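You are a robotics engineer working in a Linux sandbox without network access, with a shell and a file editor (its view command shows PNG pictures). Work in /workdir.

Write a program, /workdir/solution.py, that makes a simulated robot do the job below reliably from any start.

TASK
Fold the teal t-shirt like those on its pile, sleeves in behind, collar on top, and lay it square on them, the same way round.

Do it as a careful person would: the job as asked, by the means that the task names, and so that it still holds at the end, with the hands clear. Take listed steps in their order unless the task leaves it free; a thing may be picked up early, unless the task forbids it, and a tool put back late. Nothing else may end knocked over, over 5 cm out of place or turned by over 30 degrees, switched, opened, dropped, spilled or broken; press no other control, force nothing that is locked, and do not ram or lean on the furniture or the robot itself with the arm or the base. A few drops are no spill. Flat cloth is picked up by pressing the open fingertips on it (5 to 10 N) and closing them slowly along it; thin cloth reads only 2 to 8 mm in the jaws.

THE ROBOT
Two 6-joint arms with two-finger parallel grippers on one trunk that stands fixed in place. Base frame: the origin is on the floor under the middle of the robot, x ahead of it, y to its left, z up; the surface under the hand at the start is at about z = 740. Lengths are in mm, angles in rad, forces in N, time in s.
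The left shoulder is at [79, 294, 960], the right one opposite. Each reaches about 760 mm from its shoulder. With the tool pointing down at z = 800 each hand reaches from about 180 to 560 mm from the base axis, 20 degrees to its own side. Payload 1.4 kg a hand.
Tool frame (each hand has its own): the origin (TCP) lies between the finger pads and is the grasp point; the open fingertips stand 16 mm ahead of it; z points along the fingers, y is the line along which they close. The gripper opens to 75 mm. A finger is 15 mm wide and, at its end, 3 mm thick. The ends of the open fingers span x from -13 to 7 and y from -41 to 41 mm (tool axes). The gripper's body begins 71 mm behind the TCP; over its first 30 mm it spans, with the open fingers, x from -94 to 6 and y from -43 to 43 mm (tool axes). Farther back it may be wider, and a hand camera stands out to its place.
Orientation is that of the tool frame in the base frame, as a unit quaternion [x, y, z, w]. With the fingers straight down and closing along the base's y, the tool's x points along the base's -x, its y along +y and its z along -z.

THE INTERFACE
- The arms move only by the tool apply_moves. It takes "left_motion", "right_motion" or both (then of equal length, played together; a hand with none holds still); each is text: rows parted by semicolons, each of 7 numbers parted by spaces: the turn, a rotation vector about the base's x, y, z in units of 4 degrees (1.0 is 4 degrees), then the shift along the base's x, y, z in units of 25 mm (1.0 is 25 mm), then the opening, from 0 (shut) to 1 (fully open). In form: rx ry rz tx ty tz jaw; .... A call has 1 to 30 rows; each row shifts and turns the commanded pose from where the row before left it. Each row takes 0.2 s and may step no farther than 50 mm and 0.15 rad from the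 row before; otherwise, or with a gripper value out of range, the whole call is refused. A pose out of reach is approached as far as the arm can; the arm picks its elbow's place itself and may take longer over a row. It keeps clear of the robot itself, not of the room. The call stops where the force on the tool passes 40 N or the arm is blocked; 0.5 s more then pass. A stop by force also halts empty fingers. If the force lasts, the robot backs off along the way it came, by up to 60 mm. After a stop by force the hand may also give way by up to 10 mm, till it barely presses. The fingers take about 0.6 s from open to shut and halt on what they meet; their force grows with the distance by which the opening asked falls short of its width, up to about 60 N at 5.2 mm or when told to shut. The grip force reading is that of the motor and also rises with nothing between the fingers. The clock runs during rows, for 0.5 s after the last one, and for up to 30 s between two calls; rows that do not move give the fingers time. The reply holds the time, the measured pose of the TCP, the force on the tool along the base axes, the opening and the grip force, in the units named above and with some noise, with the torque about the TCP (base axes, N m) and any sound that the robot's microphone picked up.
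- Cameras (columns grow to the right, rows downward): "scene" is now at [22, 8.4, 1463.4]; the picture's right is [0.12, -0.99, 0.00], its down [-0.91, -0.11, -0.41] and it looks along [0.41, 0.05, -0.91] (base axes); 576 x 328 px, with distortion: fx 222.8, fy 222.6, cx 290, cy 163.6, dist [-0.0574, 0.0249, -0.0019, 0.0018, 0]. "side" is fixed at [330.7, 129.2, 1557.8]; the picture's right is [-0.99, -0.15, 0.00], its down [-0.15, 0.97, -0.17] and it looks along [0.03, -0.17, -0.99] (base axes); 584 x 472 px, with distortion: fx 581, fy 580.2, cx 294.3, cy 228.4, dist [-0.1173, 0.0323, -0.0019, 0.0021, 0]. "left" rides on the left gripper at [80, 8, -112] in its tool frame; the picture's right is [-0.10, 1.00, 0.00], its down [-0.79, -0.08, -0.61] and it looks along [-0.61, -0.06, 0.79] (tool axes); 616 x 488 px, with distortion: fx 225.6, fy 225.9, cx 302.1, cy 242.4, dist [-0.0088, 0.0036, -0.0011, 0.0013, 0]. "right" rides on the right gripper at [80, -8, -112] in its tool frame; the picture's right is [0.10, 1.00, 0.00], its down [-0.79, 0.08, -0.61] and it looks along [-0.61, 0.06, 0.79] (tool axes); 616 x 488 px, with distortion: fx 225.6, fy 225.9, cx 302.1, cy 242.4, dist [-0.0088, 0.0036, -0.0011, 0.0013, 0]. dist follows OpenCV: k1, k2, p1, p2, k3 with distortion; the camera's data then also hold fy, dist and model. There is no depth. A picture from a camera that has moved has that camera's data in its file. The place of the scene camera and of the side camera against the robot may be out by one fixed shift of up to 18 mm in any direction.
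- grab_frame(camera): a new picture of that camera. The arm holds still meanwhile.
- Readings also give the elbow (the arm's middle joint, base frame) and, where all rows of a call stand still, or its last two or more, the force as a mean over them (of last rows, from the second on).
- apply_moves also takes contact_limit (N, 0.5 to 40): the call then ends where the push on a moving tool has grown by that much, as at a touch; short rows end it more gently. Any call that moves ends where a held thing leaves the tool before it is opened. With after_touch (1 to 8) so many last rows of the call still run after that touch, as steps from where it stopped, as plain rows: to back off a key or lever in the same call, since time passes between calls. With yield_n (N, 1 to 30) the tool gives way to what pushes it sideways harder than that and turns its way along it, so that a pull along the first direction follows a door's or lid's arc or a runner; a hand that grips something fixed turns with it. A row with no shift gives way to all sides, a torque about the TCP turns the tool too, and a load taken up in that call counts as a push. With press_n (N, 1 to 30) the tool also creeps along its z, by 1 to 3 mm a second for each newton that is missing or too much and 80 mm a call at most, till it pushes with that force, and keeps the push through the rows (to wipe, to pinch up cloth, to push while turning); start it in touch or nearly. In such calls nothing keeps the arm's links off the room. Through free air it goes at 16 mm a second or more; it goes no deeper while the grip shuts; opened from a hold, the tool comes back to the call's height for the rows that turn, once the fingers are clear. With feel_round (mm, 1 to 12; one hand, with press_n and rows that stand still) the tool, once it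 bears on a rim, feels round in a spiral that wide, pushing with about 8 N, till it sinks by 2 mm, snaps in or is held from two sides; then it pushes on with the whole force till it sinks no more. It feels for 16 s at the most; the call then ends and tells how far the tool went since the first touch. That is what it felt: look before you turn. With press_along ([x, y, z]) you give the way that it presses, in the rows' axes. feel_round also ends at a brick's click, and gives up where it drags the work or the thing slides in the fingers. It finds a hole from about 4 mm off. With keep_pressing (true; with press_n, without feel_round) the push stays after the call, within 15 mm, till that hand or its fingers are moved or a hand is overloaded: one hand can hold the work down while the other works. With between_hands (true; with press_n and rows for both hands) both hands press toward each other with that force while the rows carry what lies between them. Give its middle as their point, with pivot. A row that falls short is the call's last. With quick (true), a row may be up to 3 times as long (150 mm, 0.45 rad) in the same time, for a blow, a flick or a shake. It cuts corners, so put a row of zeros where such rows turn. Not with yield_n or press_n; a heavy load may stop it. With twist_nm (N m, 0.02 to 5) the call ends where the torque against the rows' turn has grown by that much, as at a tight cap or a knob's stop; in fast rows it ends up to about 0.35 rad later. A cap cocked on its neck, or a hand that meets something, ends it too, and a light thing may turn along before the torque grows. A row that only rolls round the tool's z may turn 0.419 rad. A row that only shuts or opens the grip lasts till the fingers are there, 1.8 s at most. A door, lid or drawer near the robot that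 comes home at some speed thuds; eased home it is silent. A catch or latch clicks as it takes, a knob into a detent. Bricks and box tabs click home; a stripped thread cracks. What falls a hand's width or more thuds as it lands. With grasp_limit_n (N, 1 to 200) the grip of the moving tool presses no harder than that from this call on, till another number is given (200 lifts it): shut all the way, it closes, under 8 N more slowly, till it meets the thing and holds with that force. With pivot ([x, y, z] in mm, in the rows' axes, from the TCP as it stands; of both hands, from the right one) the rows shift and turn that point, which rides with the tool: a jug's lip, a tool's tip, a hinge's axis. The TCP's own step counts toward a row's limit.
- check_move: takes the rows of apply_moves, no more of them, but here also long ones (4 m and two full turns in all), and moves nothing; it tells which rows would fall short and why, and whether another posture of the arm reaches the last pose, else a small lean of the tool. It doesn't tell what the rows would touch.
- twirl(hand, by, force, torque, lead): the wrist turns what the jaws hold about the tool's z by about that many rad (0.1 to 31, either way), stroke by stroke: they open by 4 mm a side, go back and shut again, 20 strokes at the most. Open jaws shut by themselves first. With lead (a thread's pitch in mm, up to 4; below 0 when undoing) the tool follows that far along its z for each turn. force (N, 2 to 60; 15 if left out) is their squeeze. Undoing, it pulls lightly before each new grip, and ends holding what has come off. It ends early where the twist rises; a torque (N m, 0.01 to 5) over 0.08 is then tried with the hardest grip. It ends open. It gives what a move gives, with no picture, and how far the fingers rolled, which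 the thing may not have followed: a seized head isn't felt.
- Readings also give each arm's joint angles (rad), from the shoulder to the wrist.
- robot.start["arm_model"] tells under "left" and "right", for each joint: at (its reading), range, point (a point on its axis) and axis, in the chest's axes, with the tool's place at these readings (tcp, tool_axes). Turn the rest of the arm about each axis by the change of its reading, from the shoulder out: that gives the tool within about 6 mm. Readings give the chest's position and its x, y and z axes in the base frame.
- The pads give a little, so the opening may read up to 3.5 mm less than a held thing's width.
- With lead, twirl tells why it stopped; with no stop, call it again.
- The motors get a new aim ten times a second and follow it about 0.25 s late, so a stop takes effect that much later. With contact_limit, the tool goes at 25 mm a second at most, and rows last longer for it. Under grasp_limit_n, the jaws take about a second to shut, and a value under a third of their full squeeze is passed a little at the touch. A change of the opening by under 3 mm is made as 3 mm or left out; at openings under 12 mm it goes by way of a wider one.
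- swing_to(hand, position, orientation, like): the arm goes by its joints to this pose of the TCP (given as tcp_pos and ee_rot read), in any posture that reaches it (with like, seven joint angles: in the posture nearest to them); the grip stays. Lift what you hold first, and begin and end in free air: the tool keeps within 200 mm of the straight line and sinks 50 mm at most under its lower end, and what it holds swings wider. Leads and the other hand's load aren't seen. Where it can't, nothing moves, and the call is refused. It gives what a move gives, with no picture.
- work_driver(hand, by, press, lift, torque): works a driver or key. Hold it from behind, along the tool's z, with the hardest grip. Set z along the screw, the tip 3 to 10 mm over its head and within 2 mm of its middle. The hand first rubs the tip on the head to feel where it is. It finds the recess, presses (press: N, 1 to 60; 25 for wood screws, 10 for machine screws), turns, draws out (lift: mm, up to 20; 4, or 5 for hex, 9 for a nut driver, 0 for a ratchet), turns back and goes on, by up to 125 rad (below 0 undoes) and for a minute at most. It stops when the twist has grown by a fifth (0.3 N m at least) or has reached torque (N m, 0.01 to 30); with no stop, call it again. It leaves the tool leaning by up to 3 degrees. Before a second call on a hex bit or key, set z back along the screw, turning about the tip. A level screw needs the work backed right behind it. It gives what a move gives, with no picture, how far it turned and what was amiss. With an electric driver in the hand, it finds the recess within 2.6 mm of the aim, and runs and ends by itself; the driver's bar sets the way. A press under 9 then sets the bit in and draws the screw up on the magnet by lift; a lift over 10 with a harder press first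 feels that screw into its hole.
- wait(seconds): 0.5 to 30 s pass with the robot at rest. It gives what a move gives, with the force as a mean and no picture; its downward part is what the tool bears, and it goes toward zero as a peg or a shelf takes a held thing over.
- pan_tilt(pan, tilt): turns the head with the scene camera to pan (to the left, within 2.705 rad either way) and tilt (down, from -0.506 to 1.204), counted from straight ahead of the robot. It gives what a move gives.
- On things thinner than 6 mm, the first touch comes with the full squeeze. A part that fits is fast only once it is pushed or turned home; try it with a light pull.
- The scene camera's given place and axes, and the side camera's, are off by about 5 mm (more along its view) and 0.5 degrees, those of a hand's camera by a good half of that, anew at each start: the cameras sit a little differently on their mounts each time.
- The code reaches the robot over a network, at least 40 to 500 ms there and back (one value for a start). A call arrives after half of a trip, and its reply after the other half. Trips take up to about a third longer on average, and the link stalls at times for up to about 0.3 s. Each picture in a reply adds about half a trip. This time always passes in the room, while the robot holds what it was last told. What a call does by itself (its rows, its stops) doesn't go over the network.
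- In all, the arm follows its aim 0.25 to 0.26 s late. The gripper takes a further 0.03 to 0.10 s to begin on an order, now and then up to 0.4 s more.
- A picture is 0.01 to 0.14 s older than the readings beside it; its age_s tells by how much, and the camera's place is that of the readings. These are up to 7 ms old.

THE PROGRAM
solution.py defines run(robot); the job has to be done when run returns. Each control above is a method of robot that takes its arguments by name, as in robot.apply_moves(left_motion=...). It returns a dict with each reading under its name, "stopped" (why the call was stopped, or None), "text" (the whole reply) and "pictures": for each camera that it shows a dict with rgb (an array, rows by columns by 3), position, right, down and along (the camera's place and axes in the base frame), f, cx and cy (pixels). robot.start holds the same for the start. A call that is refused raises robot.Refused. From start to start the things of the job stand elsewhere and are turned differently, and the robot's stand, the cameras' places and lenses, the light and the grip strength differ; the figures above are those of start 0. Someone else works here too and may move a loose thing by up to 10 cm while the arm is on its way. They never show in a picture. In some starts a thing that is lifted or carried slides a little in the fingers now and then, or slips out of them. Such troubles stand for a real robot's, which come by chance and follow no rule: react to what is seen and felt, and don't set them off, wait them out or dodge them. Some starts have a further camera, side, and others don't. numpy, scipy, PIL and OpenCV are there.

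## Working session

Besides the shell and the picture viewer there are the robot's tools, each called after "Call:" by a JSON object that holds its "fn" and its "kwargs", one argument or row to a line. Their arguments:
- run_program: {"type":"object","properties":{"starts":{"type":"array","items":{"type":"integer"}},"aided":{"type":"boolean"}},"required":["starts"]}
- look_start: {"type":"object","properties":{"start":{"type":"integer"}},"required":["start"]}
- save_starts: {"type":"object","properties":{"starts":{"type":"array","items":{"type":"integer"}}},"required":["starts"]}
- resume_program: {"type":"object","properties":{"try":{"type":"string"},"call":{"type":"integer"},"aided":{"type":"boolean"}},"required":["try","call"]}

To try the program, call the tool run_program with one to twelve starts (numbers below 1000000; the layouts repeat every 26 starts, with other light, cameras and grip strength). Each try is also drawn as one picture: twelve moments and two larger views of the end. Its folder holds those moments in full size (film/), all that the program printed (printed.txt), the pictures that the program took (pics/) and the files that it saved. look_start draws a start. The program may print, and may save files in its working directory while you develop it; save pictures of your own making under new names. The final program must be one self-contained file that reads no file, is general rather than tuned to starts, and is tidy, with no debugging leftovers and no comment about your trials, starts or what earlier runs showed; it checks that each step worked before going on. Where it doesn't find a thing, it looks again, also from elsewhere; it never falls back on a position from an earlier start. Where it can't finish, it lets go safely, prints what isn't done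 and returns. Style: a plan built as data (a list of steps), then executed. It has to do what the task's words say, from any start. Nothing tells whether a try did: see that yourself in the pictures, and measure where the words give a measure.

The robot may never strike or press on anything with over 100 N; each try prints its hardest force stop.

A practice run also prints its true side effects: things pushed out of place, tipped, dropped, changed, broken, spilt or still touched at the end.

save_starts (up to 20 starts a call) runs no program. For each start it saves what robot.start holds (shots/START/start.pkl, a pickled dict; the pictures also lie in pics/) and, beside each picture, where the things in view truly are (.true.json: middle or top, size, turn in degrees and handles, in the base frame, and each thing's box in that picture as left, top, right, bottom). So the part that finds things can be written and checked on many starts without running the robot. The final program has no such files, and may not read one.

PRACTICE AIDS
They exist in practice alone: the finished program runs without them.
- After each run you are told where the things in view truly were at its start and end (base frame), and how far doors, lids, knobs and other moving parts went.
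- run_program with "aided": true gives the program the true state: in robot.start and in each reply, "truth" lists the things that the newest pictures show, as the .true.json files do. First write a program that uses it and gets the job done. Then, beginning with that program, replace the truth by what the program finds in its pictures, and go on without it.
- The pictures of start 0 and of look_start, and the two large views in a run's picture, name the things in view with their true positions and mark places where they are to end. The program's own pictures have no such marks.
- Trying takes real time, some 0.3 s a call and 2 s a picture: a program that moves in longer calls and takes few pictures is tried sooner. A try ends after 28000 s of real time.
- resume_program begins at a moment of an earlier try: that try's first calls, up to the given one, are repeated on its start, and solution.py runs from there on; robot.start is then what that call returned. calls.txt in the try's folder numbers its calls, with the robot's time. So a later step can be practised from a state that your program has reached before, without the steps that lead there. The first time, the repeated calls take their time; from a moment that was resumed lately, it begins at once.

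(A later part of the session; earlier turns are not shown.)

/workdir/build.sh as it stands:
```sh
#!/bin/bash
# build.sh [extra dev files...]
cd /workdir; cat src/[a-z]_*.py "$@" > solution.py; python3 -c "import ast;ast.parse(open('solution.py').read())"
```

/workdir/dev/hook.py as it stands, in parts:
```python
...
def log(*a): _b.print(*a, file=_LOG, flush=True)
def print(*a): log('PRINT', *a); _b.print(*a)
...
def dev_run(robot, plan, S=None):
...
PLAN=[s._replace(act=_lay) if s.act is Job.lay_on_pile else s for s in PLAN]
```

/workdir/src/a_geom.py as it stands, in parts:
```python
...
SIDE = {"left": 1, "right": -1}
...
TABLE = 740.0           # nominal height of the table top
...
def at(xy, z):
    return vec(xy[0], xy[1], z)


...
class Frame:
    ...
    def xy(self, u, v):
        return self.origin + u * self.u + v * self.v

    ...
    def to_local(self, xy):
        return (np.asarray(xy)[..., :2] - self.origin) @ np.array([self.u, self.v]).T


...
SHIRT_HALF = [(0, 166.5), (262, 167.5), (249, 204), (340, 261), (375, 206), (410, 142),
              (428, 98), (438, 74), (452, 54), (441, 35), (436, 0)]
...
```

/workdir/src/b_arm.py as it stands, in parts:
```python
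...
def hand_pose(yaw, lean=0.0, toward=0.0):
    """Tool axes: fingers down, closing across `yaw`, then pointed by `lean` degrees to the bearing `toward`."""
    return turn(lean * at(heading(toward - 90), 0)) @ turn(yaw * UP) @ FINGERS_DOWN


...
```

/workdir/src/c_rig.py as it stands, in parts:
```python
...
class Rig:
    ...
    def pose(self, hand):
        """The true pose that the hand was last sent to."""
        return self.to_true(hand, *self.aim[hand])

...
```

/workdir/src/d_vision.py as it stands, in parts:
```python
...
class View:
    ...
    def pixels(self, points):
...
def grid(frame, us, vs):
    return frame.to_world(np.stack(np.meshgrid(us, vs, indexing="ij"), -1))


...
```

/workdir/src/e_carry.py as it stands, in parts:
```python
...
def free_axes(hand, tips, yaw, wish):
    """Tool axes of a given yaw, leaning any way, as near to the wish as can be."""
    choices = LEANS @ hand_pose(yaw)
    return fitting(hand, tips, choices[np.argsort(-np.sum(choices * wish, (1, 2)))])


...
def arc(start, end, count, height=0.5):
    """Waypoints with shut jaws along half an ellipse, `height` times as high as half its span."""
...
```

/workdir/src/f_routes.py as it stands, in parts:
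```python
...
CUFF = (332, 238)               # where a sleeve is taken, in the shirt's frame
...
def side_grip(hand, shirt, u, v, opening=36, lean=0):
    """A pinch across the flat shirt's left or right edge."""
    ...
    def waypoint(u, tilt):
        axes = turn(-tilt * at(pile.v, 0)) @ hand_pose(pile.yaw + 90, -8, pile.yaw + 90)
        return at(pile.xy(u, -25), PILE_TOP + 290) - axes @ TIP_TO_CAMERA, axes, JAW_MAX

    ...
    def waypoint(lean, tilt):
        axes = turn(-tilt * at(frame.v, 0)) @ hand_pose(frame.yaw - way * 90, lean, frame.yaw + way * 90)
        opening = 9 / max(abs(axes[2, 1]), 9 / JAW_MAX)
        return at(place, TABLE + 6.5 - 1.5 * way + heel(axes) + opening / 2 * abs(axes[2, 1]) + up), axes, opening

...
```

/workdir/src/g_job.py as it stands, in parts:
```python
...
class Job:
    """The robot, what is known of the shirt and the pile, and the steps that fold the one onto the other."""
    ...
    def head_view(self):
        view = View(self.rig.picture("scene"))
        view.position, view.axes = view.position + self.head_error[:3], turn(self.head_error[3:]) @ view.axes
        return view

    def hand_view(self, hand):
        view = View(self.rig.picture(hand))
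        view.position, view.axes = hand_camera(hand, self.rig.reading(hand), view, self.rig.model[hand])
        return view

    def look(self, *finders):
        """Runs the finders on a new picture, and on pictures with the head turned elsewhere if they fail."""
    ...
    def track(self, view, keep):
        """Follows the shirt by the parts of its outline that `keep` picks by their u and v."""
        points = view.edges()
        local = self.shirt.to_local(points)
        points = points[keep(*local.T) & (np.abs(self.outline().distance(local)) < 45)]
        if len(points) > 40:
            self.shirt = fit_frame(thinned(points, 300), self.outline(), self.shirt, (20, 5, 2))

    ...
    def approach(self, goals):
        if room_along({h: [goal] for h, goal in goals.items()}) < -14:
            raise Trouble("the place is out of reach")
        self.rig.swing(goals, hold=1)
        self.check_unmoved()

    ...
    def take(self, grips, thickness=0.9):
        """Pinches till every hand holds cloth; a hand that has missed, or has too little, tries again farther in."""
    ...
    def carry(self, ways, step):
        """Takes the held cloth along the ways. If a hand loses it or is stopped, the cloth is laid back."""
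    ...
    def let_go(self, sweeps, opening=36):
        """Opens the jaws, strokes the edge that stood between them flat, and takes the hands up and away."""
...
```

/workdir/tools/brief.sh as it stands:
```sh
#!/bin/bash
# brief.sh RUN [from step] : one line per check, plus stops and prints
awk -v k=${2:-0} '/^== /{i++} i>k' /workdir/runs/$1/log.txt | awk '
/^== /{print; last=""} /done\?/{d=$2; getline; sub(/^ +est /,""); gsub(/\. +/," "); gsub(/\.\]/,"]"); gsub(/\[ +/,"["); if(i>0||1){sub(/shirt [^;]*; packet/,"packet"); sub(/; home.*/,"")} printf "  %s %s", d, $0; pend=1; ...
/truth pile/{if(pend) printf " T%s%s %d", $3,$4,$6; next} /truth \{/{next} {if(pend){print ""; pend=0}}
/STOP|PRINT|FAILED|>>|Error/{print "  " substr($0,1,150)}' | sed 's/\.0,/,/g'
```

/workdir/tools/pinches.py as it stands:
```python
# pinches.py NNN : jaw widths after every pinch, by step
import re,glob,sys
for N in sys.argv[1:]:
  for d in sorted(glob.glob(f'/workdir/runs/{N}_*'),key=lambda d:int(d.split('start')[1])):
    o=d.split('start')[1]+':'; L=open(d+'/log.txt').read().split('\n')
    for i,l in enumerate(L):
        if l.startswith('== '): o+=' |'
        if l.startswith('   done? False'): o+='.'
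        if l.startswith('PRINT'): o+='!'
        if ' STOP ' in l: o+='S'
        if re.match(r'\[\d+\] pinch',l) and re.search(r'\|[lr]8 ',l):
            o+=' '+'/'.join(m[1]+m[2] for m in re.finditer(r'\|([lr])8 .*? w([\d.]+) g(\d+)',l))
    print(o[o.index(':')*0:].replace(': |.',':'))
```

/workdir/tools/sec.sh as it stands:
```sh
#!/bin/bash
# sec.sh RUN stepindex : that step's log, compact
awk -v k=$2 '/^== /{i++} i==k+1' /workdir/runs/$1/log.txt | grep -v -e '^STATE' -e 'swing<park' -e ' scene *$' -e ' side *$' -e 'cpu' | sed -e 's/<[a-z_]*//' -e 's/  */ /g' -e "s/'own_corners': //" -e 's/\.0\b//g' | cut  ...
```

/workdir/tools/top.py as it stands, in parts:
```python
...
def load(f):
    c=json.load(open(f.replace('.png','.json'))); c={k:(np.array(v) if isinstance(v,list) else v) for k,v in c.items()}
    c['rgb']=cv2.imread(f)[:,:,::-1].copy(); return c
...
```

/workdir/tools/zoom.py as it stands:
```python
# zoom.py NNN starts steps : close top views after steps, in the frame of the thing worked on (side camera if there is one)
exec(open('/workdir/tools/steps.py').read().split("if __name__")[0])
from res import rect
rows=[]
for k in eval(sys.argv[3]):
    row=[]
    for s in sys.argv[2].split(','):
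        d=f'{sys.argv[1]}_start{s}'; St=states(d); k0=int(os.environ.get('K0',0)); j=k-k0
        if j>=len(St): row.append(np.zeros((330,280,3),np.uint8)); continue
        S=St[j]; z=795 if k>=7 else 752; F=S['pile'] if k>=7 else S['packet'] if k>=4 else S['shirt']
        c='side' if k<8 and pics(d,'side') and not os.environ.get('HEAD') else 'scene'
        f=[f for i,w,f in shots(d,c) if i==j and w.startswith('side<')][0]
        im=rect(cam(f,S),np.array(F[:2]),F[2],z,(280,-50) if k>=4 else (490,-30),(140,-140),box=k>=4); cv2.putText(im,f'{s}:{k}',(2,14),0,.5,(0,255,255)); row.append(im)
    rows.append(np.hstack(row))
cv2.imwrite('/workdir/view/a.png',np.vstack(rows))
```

```bash
cd /workdir && python3 tools/zoom.py 039 1,13,20,3,6,9 '[2]' && python3 -c "
import cv2,numpy as np
a=np.hstack([cv2.imread(f'runs/039_start{s}/corner_left.png') for s in (1,13,20,3,6,9)]);b=cv2.imread('view/a.png');im=np.vstack([a,b]);k=.65;cv2.imwrite('view/a.png',cv2.resize(im,None,fx=k,fy=k,interpolation=cv2.INTER_AREA))"
```

```text
(no output)
```

View /workdir/view/a.png

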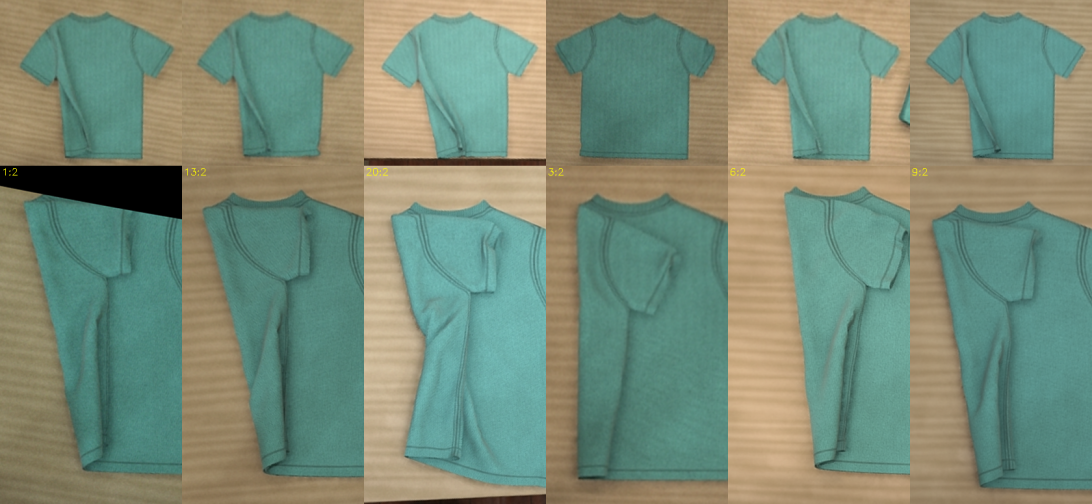

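```bash
cd /workdir && cat > dev/x15.py <<'E'
CORNER, CORNER_REST = (26, 146), (40, 62)
def fold_over(self, hand, frame, spot, rest):
    side, shirt = SIDE[hand], self.shirt
    self.take({hand: side_grip(hand, frame, *spot)})
    target = at(shirt.xy(rest[0], side * rest[1]), TABLE + 14)
    axes = free_axes(hand, [target], shirt.yaw, hand_pose(shirt.yaw, 30, shirt.yaw + side * 90))
    self.carry({hand: arc(self.rig.pose(hand), (target, axes), 14)}, 40)
    self.let_go({hand: -side * 36 * shirt.v}, 16)
_old = Job.fold_side
def fold_side(self, hand, limit):
    side = SIDE[hand]
    overhang = self.overhang(hand, limit) * (1, side)
    farthest = overhang[np.argmax(overhang[:, 1])]
    if not (self.halves[hand] is SHIRT_HALF and farthest[1] > CUFF[1]): return _old(self, hand, limit)
    self.approach({hand: side_grip(hand, self.shirt, *CORNER).waypoint(90)})
    self.track(self.hand_view(hand), lambda u, v: (side * v > -50) & (u < 400))
    fold_over(self, hand, self.shirt, CORNER, CORNER_REST)
    self.view = self.head_view()
    cv2.imwrite(f'corner_{hand}.png', cv2.remap(self.view.rgb[:,:,::-1].astype(np.uint8), *np.moveaxis(self.view.pixels(np.dstack([grid(self.shirt,np.arange(480,-30,-2.),np.arange(280,-280,-2.)),np.full((255,280),745.)])).astype(np.float32),-1,0), cv2.INTER_CUBIC))
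    self.look(self.find_shirt); shirt = self.shirt
    self.approach({hand: side_grip(hand, self.shirt, *CUFF).waypoint(90)})
    self.track(self.hand_view(hand), lambda u, v: (side * v > 0) & (u > 245))
    log('   frames', shirt.origin, shirt.yaw, self.shirt.to_local(shirt.xy(332, side*238)), self.shirt.yaw)
    frame, self.shirt = self.shirt, shirt
    fold_over(self, hand, frame, CUFF, SLEEVE_REST)
PLAN[2]=PLAN[2]._replace(act=fold_side); PLAN[3]=PLAN[3]._replace(act=fold_side)
def run(robot):
    global SLEEVE_REST, CORNER_REST
    v=VAR.get(robot.start['pictures']['scene']['f'],0)
    CORNER_REST,SLEEVE_REST=[((40,62),(345,-50)),((42,48),(336,-50)),((56,56),(350,-50))][v]
    log('variant',v); dev_run(robot,PLAN[:4])
E
python3 - <<'E'
import json
S=[16,21,11,24,22,23,12,14,17,19,15,25]
V={json.load(open(f'/workdir/shots/{s}/pics/000_scene.json'))['f']:i//4 for i,s in enumerate(S)}
print(V); open('/workdir/dev/x15.py','a').write(f'VAR={V}\n')
E
./build.sh dev/hook.py dev/x15.py
```

```text
{242.7: 0, 288.2: 0, 224.3: 0, 209.6: 0, 247.7: 1, 231.9: 1, 248.9: 1, 240.4: 1, 234.9: 2, 263.6: 2, 286.6: 2, 224.5: 2}
```

Call:
{"fn": "run_program", "kwargs": {
  "starts": [16,21,11,24,22,23,12,14,17,19,15,25],
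  "aided": true
}}

```text
start 16: the program ran to its end; ended at 141 s after 99 calls; force stops 0; side effects: none; picture: runs/044_start16/film.png
truly, at the start (base frame, mm): teal t-shirt middle [532.0, -125.0, 742.0], its own corners (two of the hem, then the upper outer ends) [[338.0, -334.0, 742.0], [272.0, -8.0, 742.0], [594.0, 145.0, 743.0], [695.0, -349.0, 743.0]], the middle of its top edge [731.0, -84.0, 742.0], 100% lying open; folded teal t-shirt middle [391.0, -522.0, 771.0], turned -90.0 degrees; folded teal t-shirt middle [401.0, -519.0, 750.0], turned -92.0 degrees
truly, at the end (base frame, mm): teal t-shirt middle [482.0, -6.0, 748.0], its own corners (two of the hem, then the upper outer ends) [[282.0, -31.0, 746.0], [282.0, 20.0, 754.0], [588.0, -52.0, 753.0], [604.0, 43.0, 758.0]], the middle of its top edge [679.0, -9.0, 742.0], 53% lying open; folded teal t-shirt middle [391.0, -522.0, 771.0], turned -90.0 degrees; folded teal t-shirt middle [401.0, -519.0, 750.0], turned -92.0 degrees

start 21: the program ran to its end; ended at 170 s after 116 calls; force stops 0; side effects: none; picture: runs/044_start21/film.png
truly, at the start (base frame, mm): teal t-shirt middle [506.0, 104.0, 742.0], its own corners (two of the hem, then the upper outer ends) [[248.0, -17.0, 742.0], [309.0, 310.0, 742.0], [665.0, 331.0, 743.0], [572.0, -165.0, 743.0]], the middle of its top edge [705.0, 67.0, 742.0], 100% lying open; folded teal t-shirt middle [397.0, -353.0, 771.0], turned -111.0 degrees; folded teal t-shirt middle [406.0, -350.0, 750.0], turned -113.0 degrees
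truly, at the end (base frame, mm): teal t-shirt middle [489.0, 30.0, 749.0], its own corners (two of the hem, then the upper outer ends) [[283.0, -8.0, 745.0], [280.0, 32.0, 756.0], [615.0, -23.0, 746.0], [626.0, 90.0, 763.0]], the middle of its top edge [682.0, 43.0, 742.0], 45% lying open; folded teal t-shirt middle [397.0, -353.0, 771.0], turned -111.0 degrees; folded teal t-shirt middle [406.0, -350.0, 750.0], turned -113.0 degrees

start 11: the program ran to its end; ended at 127 s after 95 calls; force stops 0; side effects: none; picture: runs/044_start11/film.png
truly, at the start (base frame, mm): teal t-shirt middle [472.0, 37.0, 742.0], its own corners (two of the hem, then the upper outer ends) [[230.0, -113.0, 742.0], [253.0, 219.0, 742.0], [604.0, 281.0, 743.0], [569.0, -223.0, 743.0]], the middle of its top edge [674.0, 23.0, 742.0], 100% lying open; folded teal t-shirt middle [325.0, -495.0, 771.0], turned -72.0 degrees; folded teal t-shirt middle [334.0, -484.0, 750.0], turned -74.0 degrees
truly, at the end (base frame, mm): teal t-shirt middle [466.0, 62.0, 748.0], its own corners (two of the hem, then the upper outer ends) [[256.0, 10.0, 749.0], [268.0, 74.0, 757.0], [583.0, 10.0, 750.0], [584.0, 119.0, 760.0]], the middle of its top edge [663.0, 62.0, 742.0], 52% lying open; folded teal t-shirt middle [325.0, -495.0, 771.0], turned -72.0 degrees; folded teal t-shirt middle [334.0, -484.0, 750.0], turned -74.0 degrees

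start 24: the program ran to its end; ended at 142 s after 99 calls; force stops 0; side effects: none; picture: runs/044_start24/film.png
truly, at the start (base frame, mm): teal t-shirt middle [460.0, -55.0, 742.0], its own corners (two of the hem, then the upper outer ends) [[236.0, -230.0, 742.0], [222.0, 102.0, 742.0], [565.0, 202.0, 743.0], [585.0, -302.0, 743.0]], the middle of its top edge [663.0, -46.0, 742.0], 100% lying open; folded teal t-shirt middle [360.0, -378.0, 771.0], turned -86.0 degrees; folded teal t-shirt middle [372.0, -371.0, 750.0], turned -89.0 degrees
truly, at the end (base frame, mm): teal t-shirt middle [469.0, -16.0, 747.0], its own corners (two of the hem, then the upper outer ends) [[266.0, -38.0, 756.0], [275.0, 21.0, 756.0], [589.0, -63.0, 755.0], [583.0, 31.0, 756.0]], the middle of its top edge [664.0, -24.0, 742.0], 54% lying open; folded teal t-shirt middle [360.0, -378.0, 771.0], turned -86.0 degrees; folded teal t-shirt middle [372.0, -371.0, 750.0], turned -89.0 degrees

start 22: the program ran to its end; ended at 168 s after 105 calls; force stops 0; side effects: none; picture: runs/044_start22/film.png
truly, at the start (base frame, mm): teal t-shirt middle [450.0, 110.0, 742.0], its own corners (two of the hem, then the upper outer ends) [[271.0, -112.0, 742.0], [182.0, 209.0, 742.0], [493.0, 384.0, 743.0], [628.0, -103.0, 743.0]], the middle of its top edge [645.0, 164.0, 742.0], 100% lying open; folded teal t-shirt middle [460.0, -399.0, 771.0], turned -85.0 degrees; folded teal t-shirt middle [472.0, -392.0, 750.0], turned -87.0 degrees
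truly, at the end (base frame, mm): teal t-shirt middle [475.0, 14.0, 748.0], its own corners (two of the hem, then the upper outer ends) [[294.0, -16.0, 752.0], [278.0, 31.0, 757.0], [573.0, -41.0, 747.0], [594.0, 76.0, 753.0]], the middle of its top edge [669.0, 17.0, 742.0], 52% lying open; folded teal t-shirt middle [460.0, -399.0, 771.0], turned -85.0 degrees; folded teal t-shirt middle [472.0, -392.0, 750.0], turned -87.0 degrees

start 23: the program ran to its end; ended at 163 s after 99 calls; force stops 0; side effects: none; picture: runs/044_start23/film.png
truly, at the start (base frame, mm): teal t-shirt middle [508.0, -28.0, 742.0], its own corners (two of the hem, then the upper outer ends) [[231.0, -98.0, 742.0], [353.0, 211.0, 742.0], [707.0, 164.0, 743.0], [522.0, -305.0, 743.0]], the middle of its top edge [696.0, -103.0, 742.0], 100% lying open; folded teal t-shirt middle [523.0, -467.0, 771.0], turned -80.0 degrees; folded teal t-shirt middle [534.0, -455.0, 750.0], turned -82.0 degrees
truly, at the end (base frame, mm): teal t-shirt middle [470.0, -4.0, 747.0], its own corners (two of the hem, then the upper outer ends) [[266.0, -39.0, 746.0], [274.0, 14.0, 759.0], [577.0, -59.0, 753.0], [582.0, 54.0, 756.0]], the middle of its top edge [668.0, -7.0, 742.0], 53% lying open; folded teal t-shirt middle [523.0, -467.0, 771.0], turned -80.0 degrees; folded teal t-shirt middle [534.0, -455.0, 750.0], turned -82.0 degrees

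start 12: the program ran to its end; ended at 160 s after 100 calls; force stops 0; side effects: none; picture: runs/044_start12/film.png
truly, at the start (base frame, mm): teal t-shirt middle [452.0, -47.0, 742.0], its own corners (two of the hem, then the upper outer ends) [[229.0, -225.0, 742.0], [212.0, 108.0, 742.0], [554.0, 211.0, 743.0], [580.0, -293.0, 743.0]], the middle of its top edge [655.0, -36.0, 742.0], 100% lying open; folded teal t-shirt middle [463.0, -567.0, 771.0], turned -108.0 degrees
truly, at the end (base frame, mm): teal t-shirt middle [487.0, 4.0, 748.0], its own corners (two of the hem, then the upper outer ends) [[285.0, -13.0, 746.0], [288.0, 19.0, 754.0], [593.0, -66.0, 748.0], [624.0, 74.0, 759.0]], the middle of its top edge [681.0, -9.0, 742.0], 47% lying open; folded teal t-shirt middle [463.0, -567.0, 771.0], turned -108.0 degrees; folded teal t-shirt middle [473.0, -566.0, 750.0], turned -111.0 degrees

start 14: the program ran to its end; ended at 138 s after 100 calls; force stops 0; side effects: none; picture: runs/044_start14/film.png
truly, at the start (base frame, mm): teal t-shirt middle [449.0, -36.0, 742.0], its own corners (two of the hem, then the upper outer ends) [[194.0, -164.0, 742.0], [246.0, 165.0, 742.0], [602.0, 195.0, 743.0], [523.0, -303.0, 743.0]], the middle of its top edge [649.0, -68.0, 742.0], 100% lying open; folded teal t-shirt middle [397.0, -492.0, 771.0], turned -67.0 degrees; folded teal t-shirt middle [405.0, -485.0, 750.0], turned -69.0 degrees
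truly, at the end (base frame, mm): teal t-shirt middle [464.0, -5.0, 747.0], its own corners (two of the hem, then the upper outer ends) [[262.0, -39.0, 747.0], [264.0, 25.0, 757.0], [569.0, -60.0, 754.0], [575.0, 48.0, 757.0]], the middle of its top edge [664.0, -8.0, 742.0], 54% lying open; folded teal t-shirt middle [397.0, -492.0, 771.0], turned -67.0 degrees; folded teal t-shirt middle [405.0, -485.0, 750.0], turned -69.0 degrees

start 17: the program ran to its end; ended at 162 s after 107 calls; force stops 0; side effects: none; picture: runs/044_start17/film.png
truly, at the start (base frame, mm): teal t-shirt middle [463.0, 31.0, 742.0], its own corners (two of the hem, then the upper outer ends) [[287.0, -193.0, 742.0], [194.0, 126.0, 742.0], [503.0, 305.0, 743.0], [643.0, -180.0, 743.0]], the middle of its top edge [658.0, 87.0, 742.0], 100% lying open; folded teal t-shirt middle [381.0, -488.0, 771.0], turned -105.0 degrees; folded teal t-shirt middle [390.0, -487.0, 750.0], turned -108.0 degrees
truly, at the end (base frame, mm): teal t-shirt middle [487.0, 16.0, 748.0], its own corners (two of the hem, then the upper outer ends) [[299.0, -15.0, 756.0], [314.0, 18.0, 768.0], [608.0, -29.0, 752.0], [598.0, 78.0, 757.0]], the middle of its top edge [680.0, 25.0, 742.0], 52% lying open; folded teal t-shirt middle [381.0, -488.0, 771.0], turned -105.0 degrees; folded teal t-shirt middle [390.0, -487.0, 750.0], turned -108.0 degrees

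start 19: the program ran to its end; ended at 167 s after 110 calls; force stops 0; side effects: none; picture: runs/044_start19/film.png
truly, at the start (base frame, mm): teal t-shirt middle [482.0, 102.0, 742.0], its own corners (two of the hem, then the upper outer ends) [[334.0, -143.0, 742.0], [203.0, 163.0, 742.0], [488.0, 379.0, 743.0], [687.0, -85.0, 743.0]], the middle of its top edge [668.0, 182.0, 742.0], 100% lying open; folded teal t-shirt middle [403.0, -380.0, 771.0], turned -74.0 degrees; folded teal t-shirt middle [413.0, -368.0, 750.0], turned -77.0 degrees
truly, at the end (base frame, mm): teal t-shirt middle [490.0, -1.0, 748.0], its own corners (two of the hem, then the upper outer ends) [[302.0, -33.0, 749.0], [303.0, 5.0, 764.0], [613.0, -29.0, 757.0], [606.0, 63.0, 759.0]], the middle of its top edge [685.0, 2.0, 742.0], 50% lying open; folded teal t-shirt middle [403.0, -380.0, 771.0], turned -74.0 degrees; folded teal t-shirt middle [413.0, -368.0, 750.0], turned -77.0 degrees

start 15: the program ran to its end; ended at 184 s after 123 calls; force stops 0; side effects: none; picture: runs/044_start15/film.png
truly, at the start (base frame, mm): teal t-shirt middle [437.0, 110.0, 742.0], its own corners (two of the hem, then the upper outer ends) [[255.0, -110.0, 742.0], [171.0, 212.0, 742.0], [484.0, 383.0, 743.0], [612.0, -105.0, 743.0]], the middle of its top edge [633.0, 161.0, 742.0], 100% lying open; folded teal t-shirt middle [427.0, -409.0, 771.0], turned -104.0 degrees
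truly, at the end (base frame, mm): teal t-shirt middle [479.0, 7.0, 748.0], its own corners (two of the hem, then the upper outer ends) [[293.0, 1.0, 757.0], [295.0, 23.0, 755.0], [599.0, -38.0, 753.0], [596.0, 65.0, 756.0]], the middle of its top edge [674.0, -4.0, 742.0], 51% lying open; folded teal t-shirt middle [427.0, -409.0, 771.0], turned -104.0 degrees; folded teal t-shirt middle [437.0, -409.0, 750.0], turned -106.0 degrees
fold the right side in: the cloth has slipped from the fingers

start 25: the program ran to its end; ended at 153 s after 106 calls; force stops 0; side effects: none; picture: runs/044_start25/film.png
truly, at the start (base frame, mm): teal t-shirt middle [448.0, 12.0, 742.0], its own corners (two of the hem, then the upper outer ends) [[186.0, -101.0, 742.0], [258.0, 224.0, 742.0], [615.0, 233.0, 743.0], [505.0, -260.0, 743.0]], the middle of its top edge [646.0, -32.0, 742.0], 100% lying open; folded teal t-shirt middle [428.0, -429.0, 771.0], turned -115.0 degrees; folded teal t-shirt middle [437.0, -425.0, 750.0], turned -118.0 degrees
truly, at the end (base frame, mm): teal t-shirt middle [472.0, 13.0, 748.0], its own corners (two of the hem, then the upper outer ends) [[283.0, -16.0, 755.0], [277.0, 26.0, 755.0], [590.0, -28.0, 753.0], [594.0, 76.0, 757.0]], the middle of its top edge [668.0, 23.0, 742.0], 51% lying open; folded teal t-shirt middle [428.0, -429.0, 771.0], turned -115.0 degrees; folded teal t-shirt middle [437.0, -425.0, 750.0], turned -118.0 degrees
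```

```bash
cd /workdir && python3 tools/pinches.py 044; S=16,21,11,24,22,23,12,14,17,19,15,25; python3 tools/zoom.py 044 $S '[2,3]' && python3 -c "
import cv2,numpy as np
a=np.hstack([cv2.imread(f'runs/044_start{s}/corner_left.png') for s in ($S)]);b=cv2.imread('view/a.png');im=np.vstack([a,b]);k=.5;cv2.imwrite('view/a.png',cv2.resize(im,None,fx=k,fy=k,interpolation=cv2.INTER_AREA))"
```

```text
11: | |. l0.4 l3.3 l1.8 |. r2.1 r2.5
12: |. l2.7/r2.7 |. l1.9 l1.7 |. r2.3 r2.1
14: |. l2.7/r2.6 |. l2.9 l1.6 |. r1.5 r1.6
15: |. l3.1/r1.9 |. l0.9 l2.2 l1.6 |. r1.9!. r0.0 r4.0 r1.6
16: |. l2.1/r3.2 |. l2.3 l1.8 |. r1.8 r1.8
17: |. l3.8/r3.8 |. l0.0 l3.4 l1.9 |. r1.9 r2.1
19: |. l2.7/r4.2. l1.3/r2.1 |. l1.9 l1.9 |. r2.1 r2.1
21: |. l2.5/r2.5. l1.1/r2.2 |. l3.2 l2.9 |. r0.0 r4.0 r1.8
22: |. l4.8/r2.7 |. l2.1 l1.7 |. r0.9 r2.1 r1.9
23: |. l2.6/r2.6 |. l2.3 l2.9 |. r1.3 r2.6
24: |. l2.6/r2.5 |. l2.8 l2.6 |. r1.8 r2.0
25: |. l2.8/r2.8 |. l2.5 l1.2 |. r0.0 r5.0 r1.6
```

View /workdir/view/a.png

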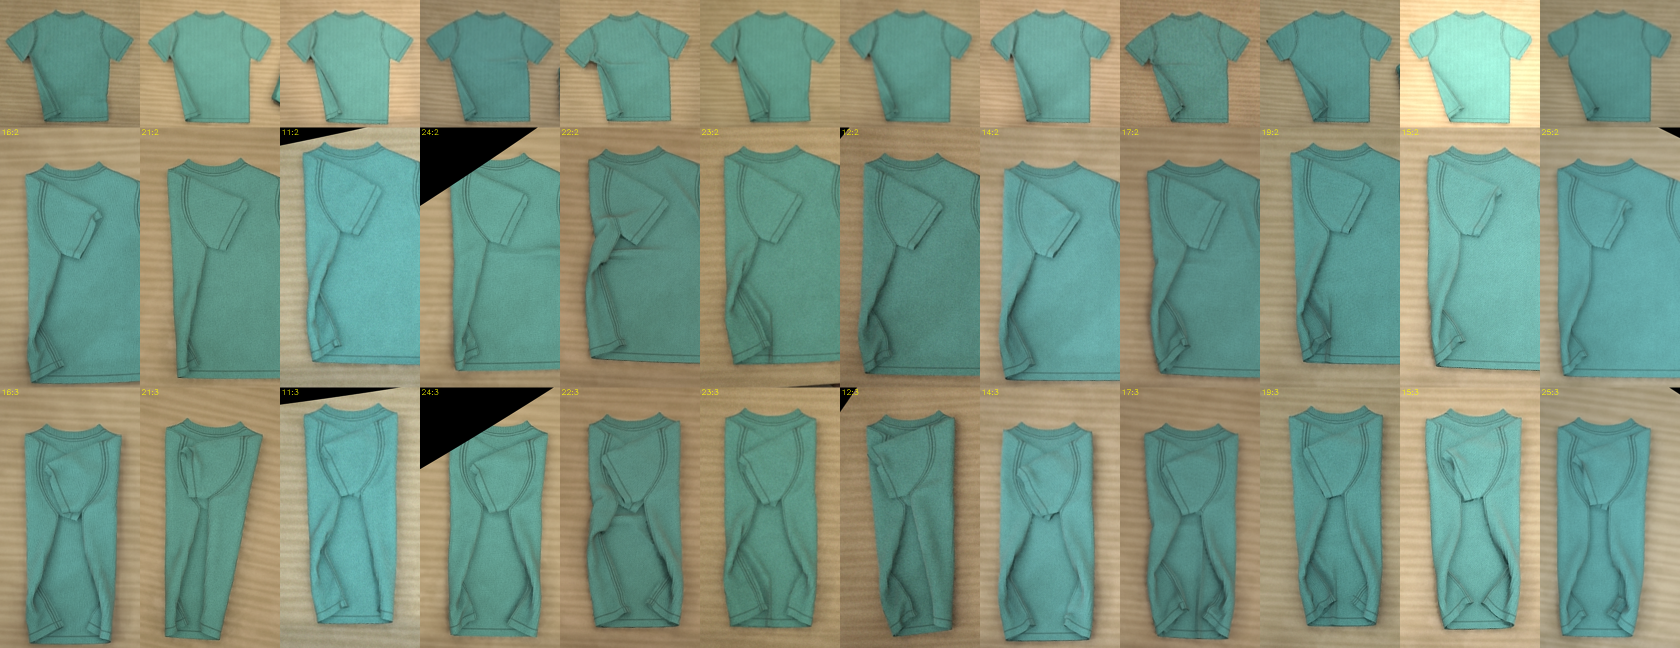

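```bash
cd /workdir && for s in 21 12 16 22; do echo $s; grep -E '^==|frames|est shirt|truth \{' runs/044_start$s/log.txt | awk '/^== fold the left/{p=1} p' | sed -e 's/; pile.*//' -e "s/'own_corners': //" | uniq | cut -c1-150; done 2>&1 | head -50
```

```text
21
== fold the left side in
   est shirt [255.   6.] -0
   truth {[[254.0, -155.0, 742.0], [249.0, 175.0, 742.0], [591.0, 255.0, 744.0], [587.0, -232.0, 741.0]], 'neck': [674.0, 13.0, 742.0], 'top_z': 755.0
   frames [248.6  14.1] -0.23709509681842666 [346.5 253. ] 4.432883764949695
   est shirt [249.  14.] -1
   truth {[[245.0, -151.0, 742.0], [274.0, 45.0, 757.0], [602.0, -51.0, 750.0], [585.0, -231.0, 741.0]], 'neck': [674.0, 9.0, 742.0], 'top_z': 777.0}
   est shirt [249.  14.] -1
   truth {[[245.0, -151.0, 742.0], [274.0, 45.0, 757.0], [602.0, -51.0, 750.0], [585.0, -231.0, 741.0]], 'neck': [674.0, 9.0, 742.0], 'top_z': 777.0}
== fold the right side in
   est shirt [249.  14.] -1
   truth {[[245.0, -151.0, 742.0], [274.0, 45.0, 757.0], [602.0, -51.0, 750.0], [585.0, -231.0, 741.0]], 'neck': [674.0, 9.0, 742.0], 'top_z': 777.0}
   frames [267.7  82.2] -11.450659031673288 [ 319.3 -235.6] -5.078028190635524
   est shirt [263. -22.] 9
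   truth {[[283.0, -8.0, 745.0], [280.0, 32.0, 756.0], [615.0, -23.0, 746.0], [626.0, 90.0, 763.0]], 'neck': [682.0, 43.0, 742.0], 'top_z': 777.0}
   est shirt [263. -22.] 9
   truth {[[283.0, -8.0, 745.0], [280.0, 32.0, 756.0], [615.0, -23.0, 746.0], [626.0, 90.0, 763.0]], 'neck': [682.0, 43.0, 742.0], 'top_z': 777.0}
12
== fold the left side in
   est shirt [249.  -7.] 0
   truth {[[250.0, -176.0, 742.0], [252.0, 156.0, 742.0], [597.0, 233.0, 746.0], [591.0, -255.0, 749.0]], 'neck': [676.0, -13.0, 742.0], 'top_z': 752.
   frames [242.5  -4.1] 0.5985612910990381 [335.2 249.5] 2.277000545335908
   est shirt [245.  -2.] -1
   truth {[[244.0, -172.0, 742.0], [285.0, 24.0, 754.0], [591.0, -74.0, 749.0], [583.0, -255.0, 747.0]], 'neck': [678.0, -17.0, 742.0], 'top_z': 770.0
   est shirt [245.  -2.] -1
   truth {[[244.0, -172.0, 742.0], [285.0, 24.0, 754.0], [591.0, -74.0, 749.0], [583.0, -255.0, 747.0]], 'neck': [678.0, -17.0, 742.0], 'top_z': 770.0
== fold the right side in
   est shirt [245.  -2.] -1
   truth {[[244.0, -172.0, 742.0], [285.0, 24.0, 754.0], [591.0, -74.0, 749.0], [583.0, -255.0, 747.0]], 'neck': [678.0, -17.0, 742.0], 'top_z': 770.0
   frames [269.6  78. ] -11.990680659309426 [ 328.  -237.9] -9.590506654709475
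   est shirt [249.  47.] -6
   truth {[[285.0, -13.0, 746.0], [288.0, 19.0, 754.0], [593.0, -66.0, 748.0], [624.0, 74.0, 759.0]], 'neck': [681.0, -9.0, 742.0], 'top_z': 778.0}
   est shirt [249.  47.] -6
   truth {[[285.0, -13.0, 746.0], [288.0, 19.0, 754.0], [593.0, -66.0, 748.0], [624.0, 74.0, 759.0]], 'neck': [681.0, -9.0, 742.0], 'top_z': 778.0}
16
== fold the left side in
   est shirt [244.  -9.] -1
   truth {[[250.0, -172.0, 751.0], [245.0, 153.0, 742.0], [581.0, 237.0, 741.0], [574.0, -265.0, 742.0]], 'neck': [667.0, -15.0, 742.0], 'top_z': 756.
   frames [246.6  -2.9] -2.364561153303113 [344.5 247. ] 1.8961567482196948
   est shirt [253.  -3.] -5
   truth {[[239.0, -166.0, 750.0], [278.0, 25.0, 755.0], [581.0, -79.0, 752.0], [567.0, -277.0, 742.0]], 'neck': [673.0, -36.0, 742.0], 'top_z': 771.0
   est shirt [253.  -3.] -5
   truth {[[239.0, -166.0, 750.0], [278.0, 25.0, 755.0], [581.0, -79.0, 752.0], [567.0, -277.0, 742.0]], 'neck': [673.0, -36.0, 742.0], 'top_z': 771.0
== fold the right side in
   est shirt [253.  -3.] -5
   truth {[[239.0, -166.0, 750.0], [278.0, 25.0, 755.0], [581.0, -79.0, 752.0], [567.0, -277.0, 742.0]], 'neck': [673.0, -36.0, 742.0], 'top_z': 771.0
   frames [249.8  -6.4] -4.304237498341874 [ 337. -235.] -5.216404038245346
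   est shirt [260.  -8.] -0
   truth {[[282.0, -31.0, 746.0], [282.0, 20.0, 754.0], [588.0, -52.0, 753.0], [604.0, 43.0, 758.0]], 'neck': [679.0, -9.0, 742.0], 'top_z': 777.0}
   est shirt [260.  -8.] -0
```

```bash
cd /workdir && tools/brief.sh 043_start17 8 | cut -c1-170; grep -B3 -A1 ' STOP ' runs/043_start19/log.txt | cut -c1-260 | head -24; tools/sec.sh 043_start17 8 260 | tail -12
```

```text
== slide the pile back
  False packet [529 58] -188; pile [440 -183] 2; base [441 -169] 2
  False packet [529 58] -188; pile [401 -465] -24; base [407 -454] -24 T[397,-445, -24 T[403,-446, -24
  False packet [529 58] -188; pile [397 -471] -25; base [405 -459] -25 T[395,-451, -24 T[401,-452, -24
  False packet [529 58] -188; pile [394 -474] -25; base [402 -463] -25 T[393,-455, -25 T[399,-456, -25
  False packet [529 58] -188; pile [395 -474] -25; base [402 -463] -25 T[393,-455, -25 T[399,-456, -25
  False packet [529 58] -188; pile [395 -474] -25; base [403 -463] -25 T[393,-455, -25 T[399,-456, -25
  PRINT slide the pile back: the right hand cannot get to its place
  False packet [529 58] -188; pile [394 -474] -25; base [403 -463] -25 T[393,-455, -25 T[399,-456, -25
  FAILED
[128] swing<approach  t=211 |r9 [ 421 -498  816] e[-3  0 -1] F[-2  1 -0] w75.0 g0
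[129] head_view<check_unmoved scene
[130] push_pile<fetch_pile  t=212 |r4 [ 422 -498  746] e[-2  0 -1] F[-2  2  1] w75.0 g0
[131] push_pile<fetch_pile  t=218 |r27 [ 401 -330  746] e[ 27 -83   0] F[ 1 -2 12] w74.8 g0 A21 q[-0.12, 0.52, 0.0, 2.12, 0.38, 1.75, 1.28] want[-0.06, 0.54, 2.16, 0.45, 0.14, 1.45] STOP stopped in row 27 (right hand): the force on the tool passed its limit at
[132] push_pile<fetch_pile  t=220 |r7 [ 380 -350  827] e[-7  7 -5] F[-0 -0 -0] w75.0 g0
--
[158] swing<approach  t=280 |r24 [374 -95 815] e[-6  6 -5] F[-1  0  1] w75.0 g0
[159] head_view<check_unmoved scene
[160] push_pile<return_pile  t=282 |r4 [374 -95 745] e[-6  6 -4] F[-1 -1  0] w75.0 g0
[161] push_pile<return_pile  t=285 |r19 [ 391 -134  746] e[  8 141  -4] F[ 0  1 11] w74.8 g0 A21 q[0.52, 0.6, 0.0, 1.97, 0.41, 1.47, -1.17] want[0.3, 0.56, 2.09, 0.51, -0.17, -1.53] STOP stopped in row 15 (right hand): the force on the tool passed its limit at
[162] push_pile<return_pile  t=288 |r7 [ 374 -112  830] e[-6 -7 -5] F[ 0  0 -1] w75.0 g0
--
[165] swing<approach  t=299 |r23 [ 379 -114  816] e[-7 -6 -4] F[0 0 0] w75.0 g0
[166] head_view<check_unmoved scene
[167] push_pile<return_pile  t=300 |r4 [ 379 -114  747] e[-7 -7 -4] F[-0 -1 -0] w75.0 g0
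[168] push_pile<return_pile  t=305 |r19 [ 377 -205  744] e[ 4 72 -6] F[2 2 5] w75.0 g0 A12 q[0.42, 0.56, 0.0, 2.07, 0.46, 1.58, -1.34] want[0.31, 0.53, 2.16, 0.47, -0.17, -1.56] STOP stopped in row 17 (right hand): the force on the tool passed its limit at 40 
[169] push_pile<return_pile  t=307 |r6 [ 369 -186  835] e[-4 -4 -0] F[-0  1 -1] w75.0 g0
[201] let_go t=371 |r7 [ 434 -330 896] e[-2 7 -9] F[-1 0 0] w35.7 g0
 done? False
 est shirt [265. 7.] 6; packet [529. 58.] -188; pile [ 394. -474.] -25; base [ 403. -463.] -25; home [ 394. -491.] -19
 truth {[[473, -479, 783], [425, -541, 785], [453, -433, 800], [402, -541, 802]], 'neck': [488, -514, 783], 'top_z': 816}
 truth pile [393, -455, 771] -25
 truth pile [399, -456, 750] -25
 est shirt [265. 7.] 6; packet [529. 58.] -188; pile [ 394. -474.] -25; base [ 403. -463.] -25; home [ 394. -491.] -19
 truth {[[473, -479, 783], [425, -541, 785], [453, -433, 800], [402, -541, 802]], 'neck': [488, -514, 783], 'top_z': 816}
 truth pile [393, -455, 771] -25
 truth pile [399, -456, 750] -25
FAILED
wall 1867.1796629428864
```

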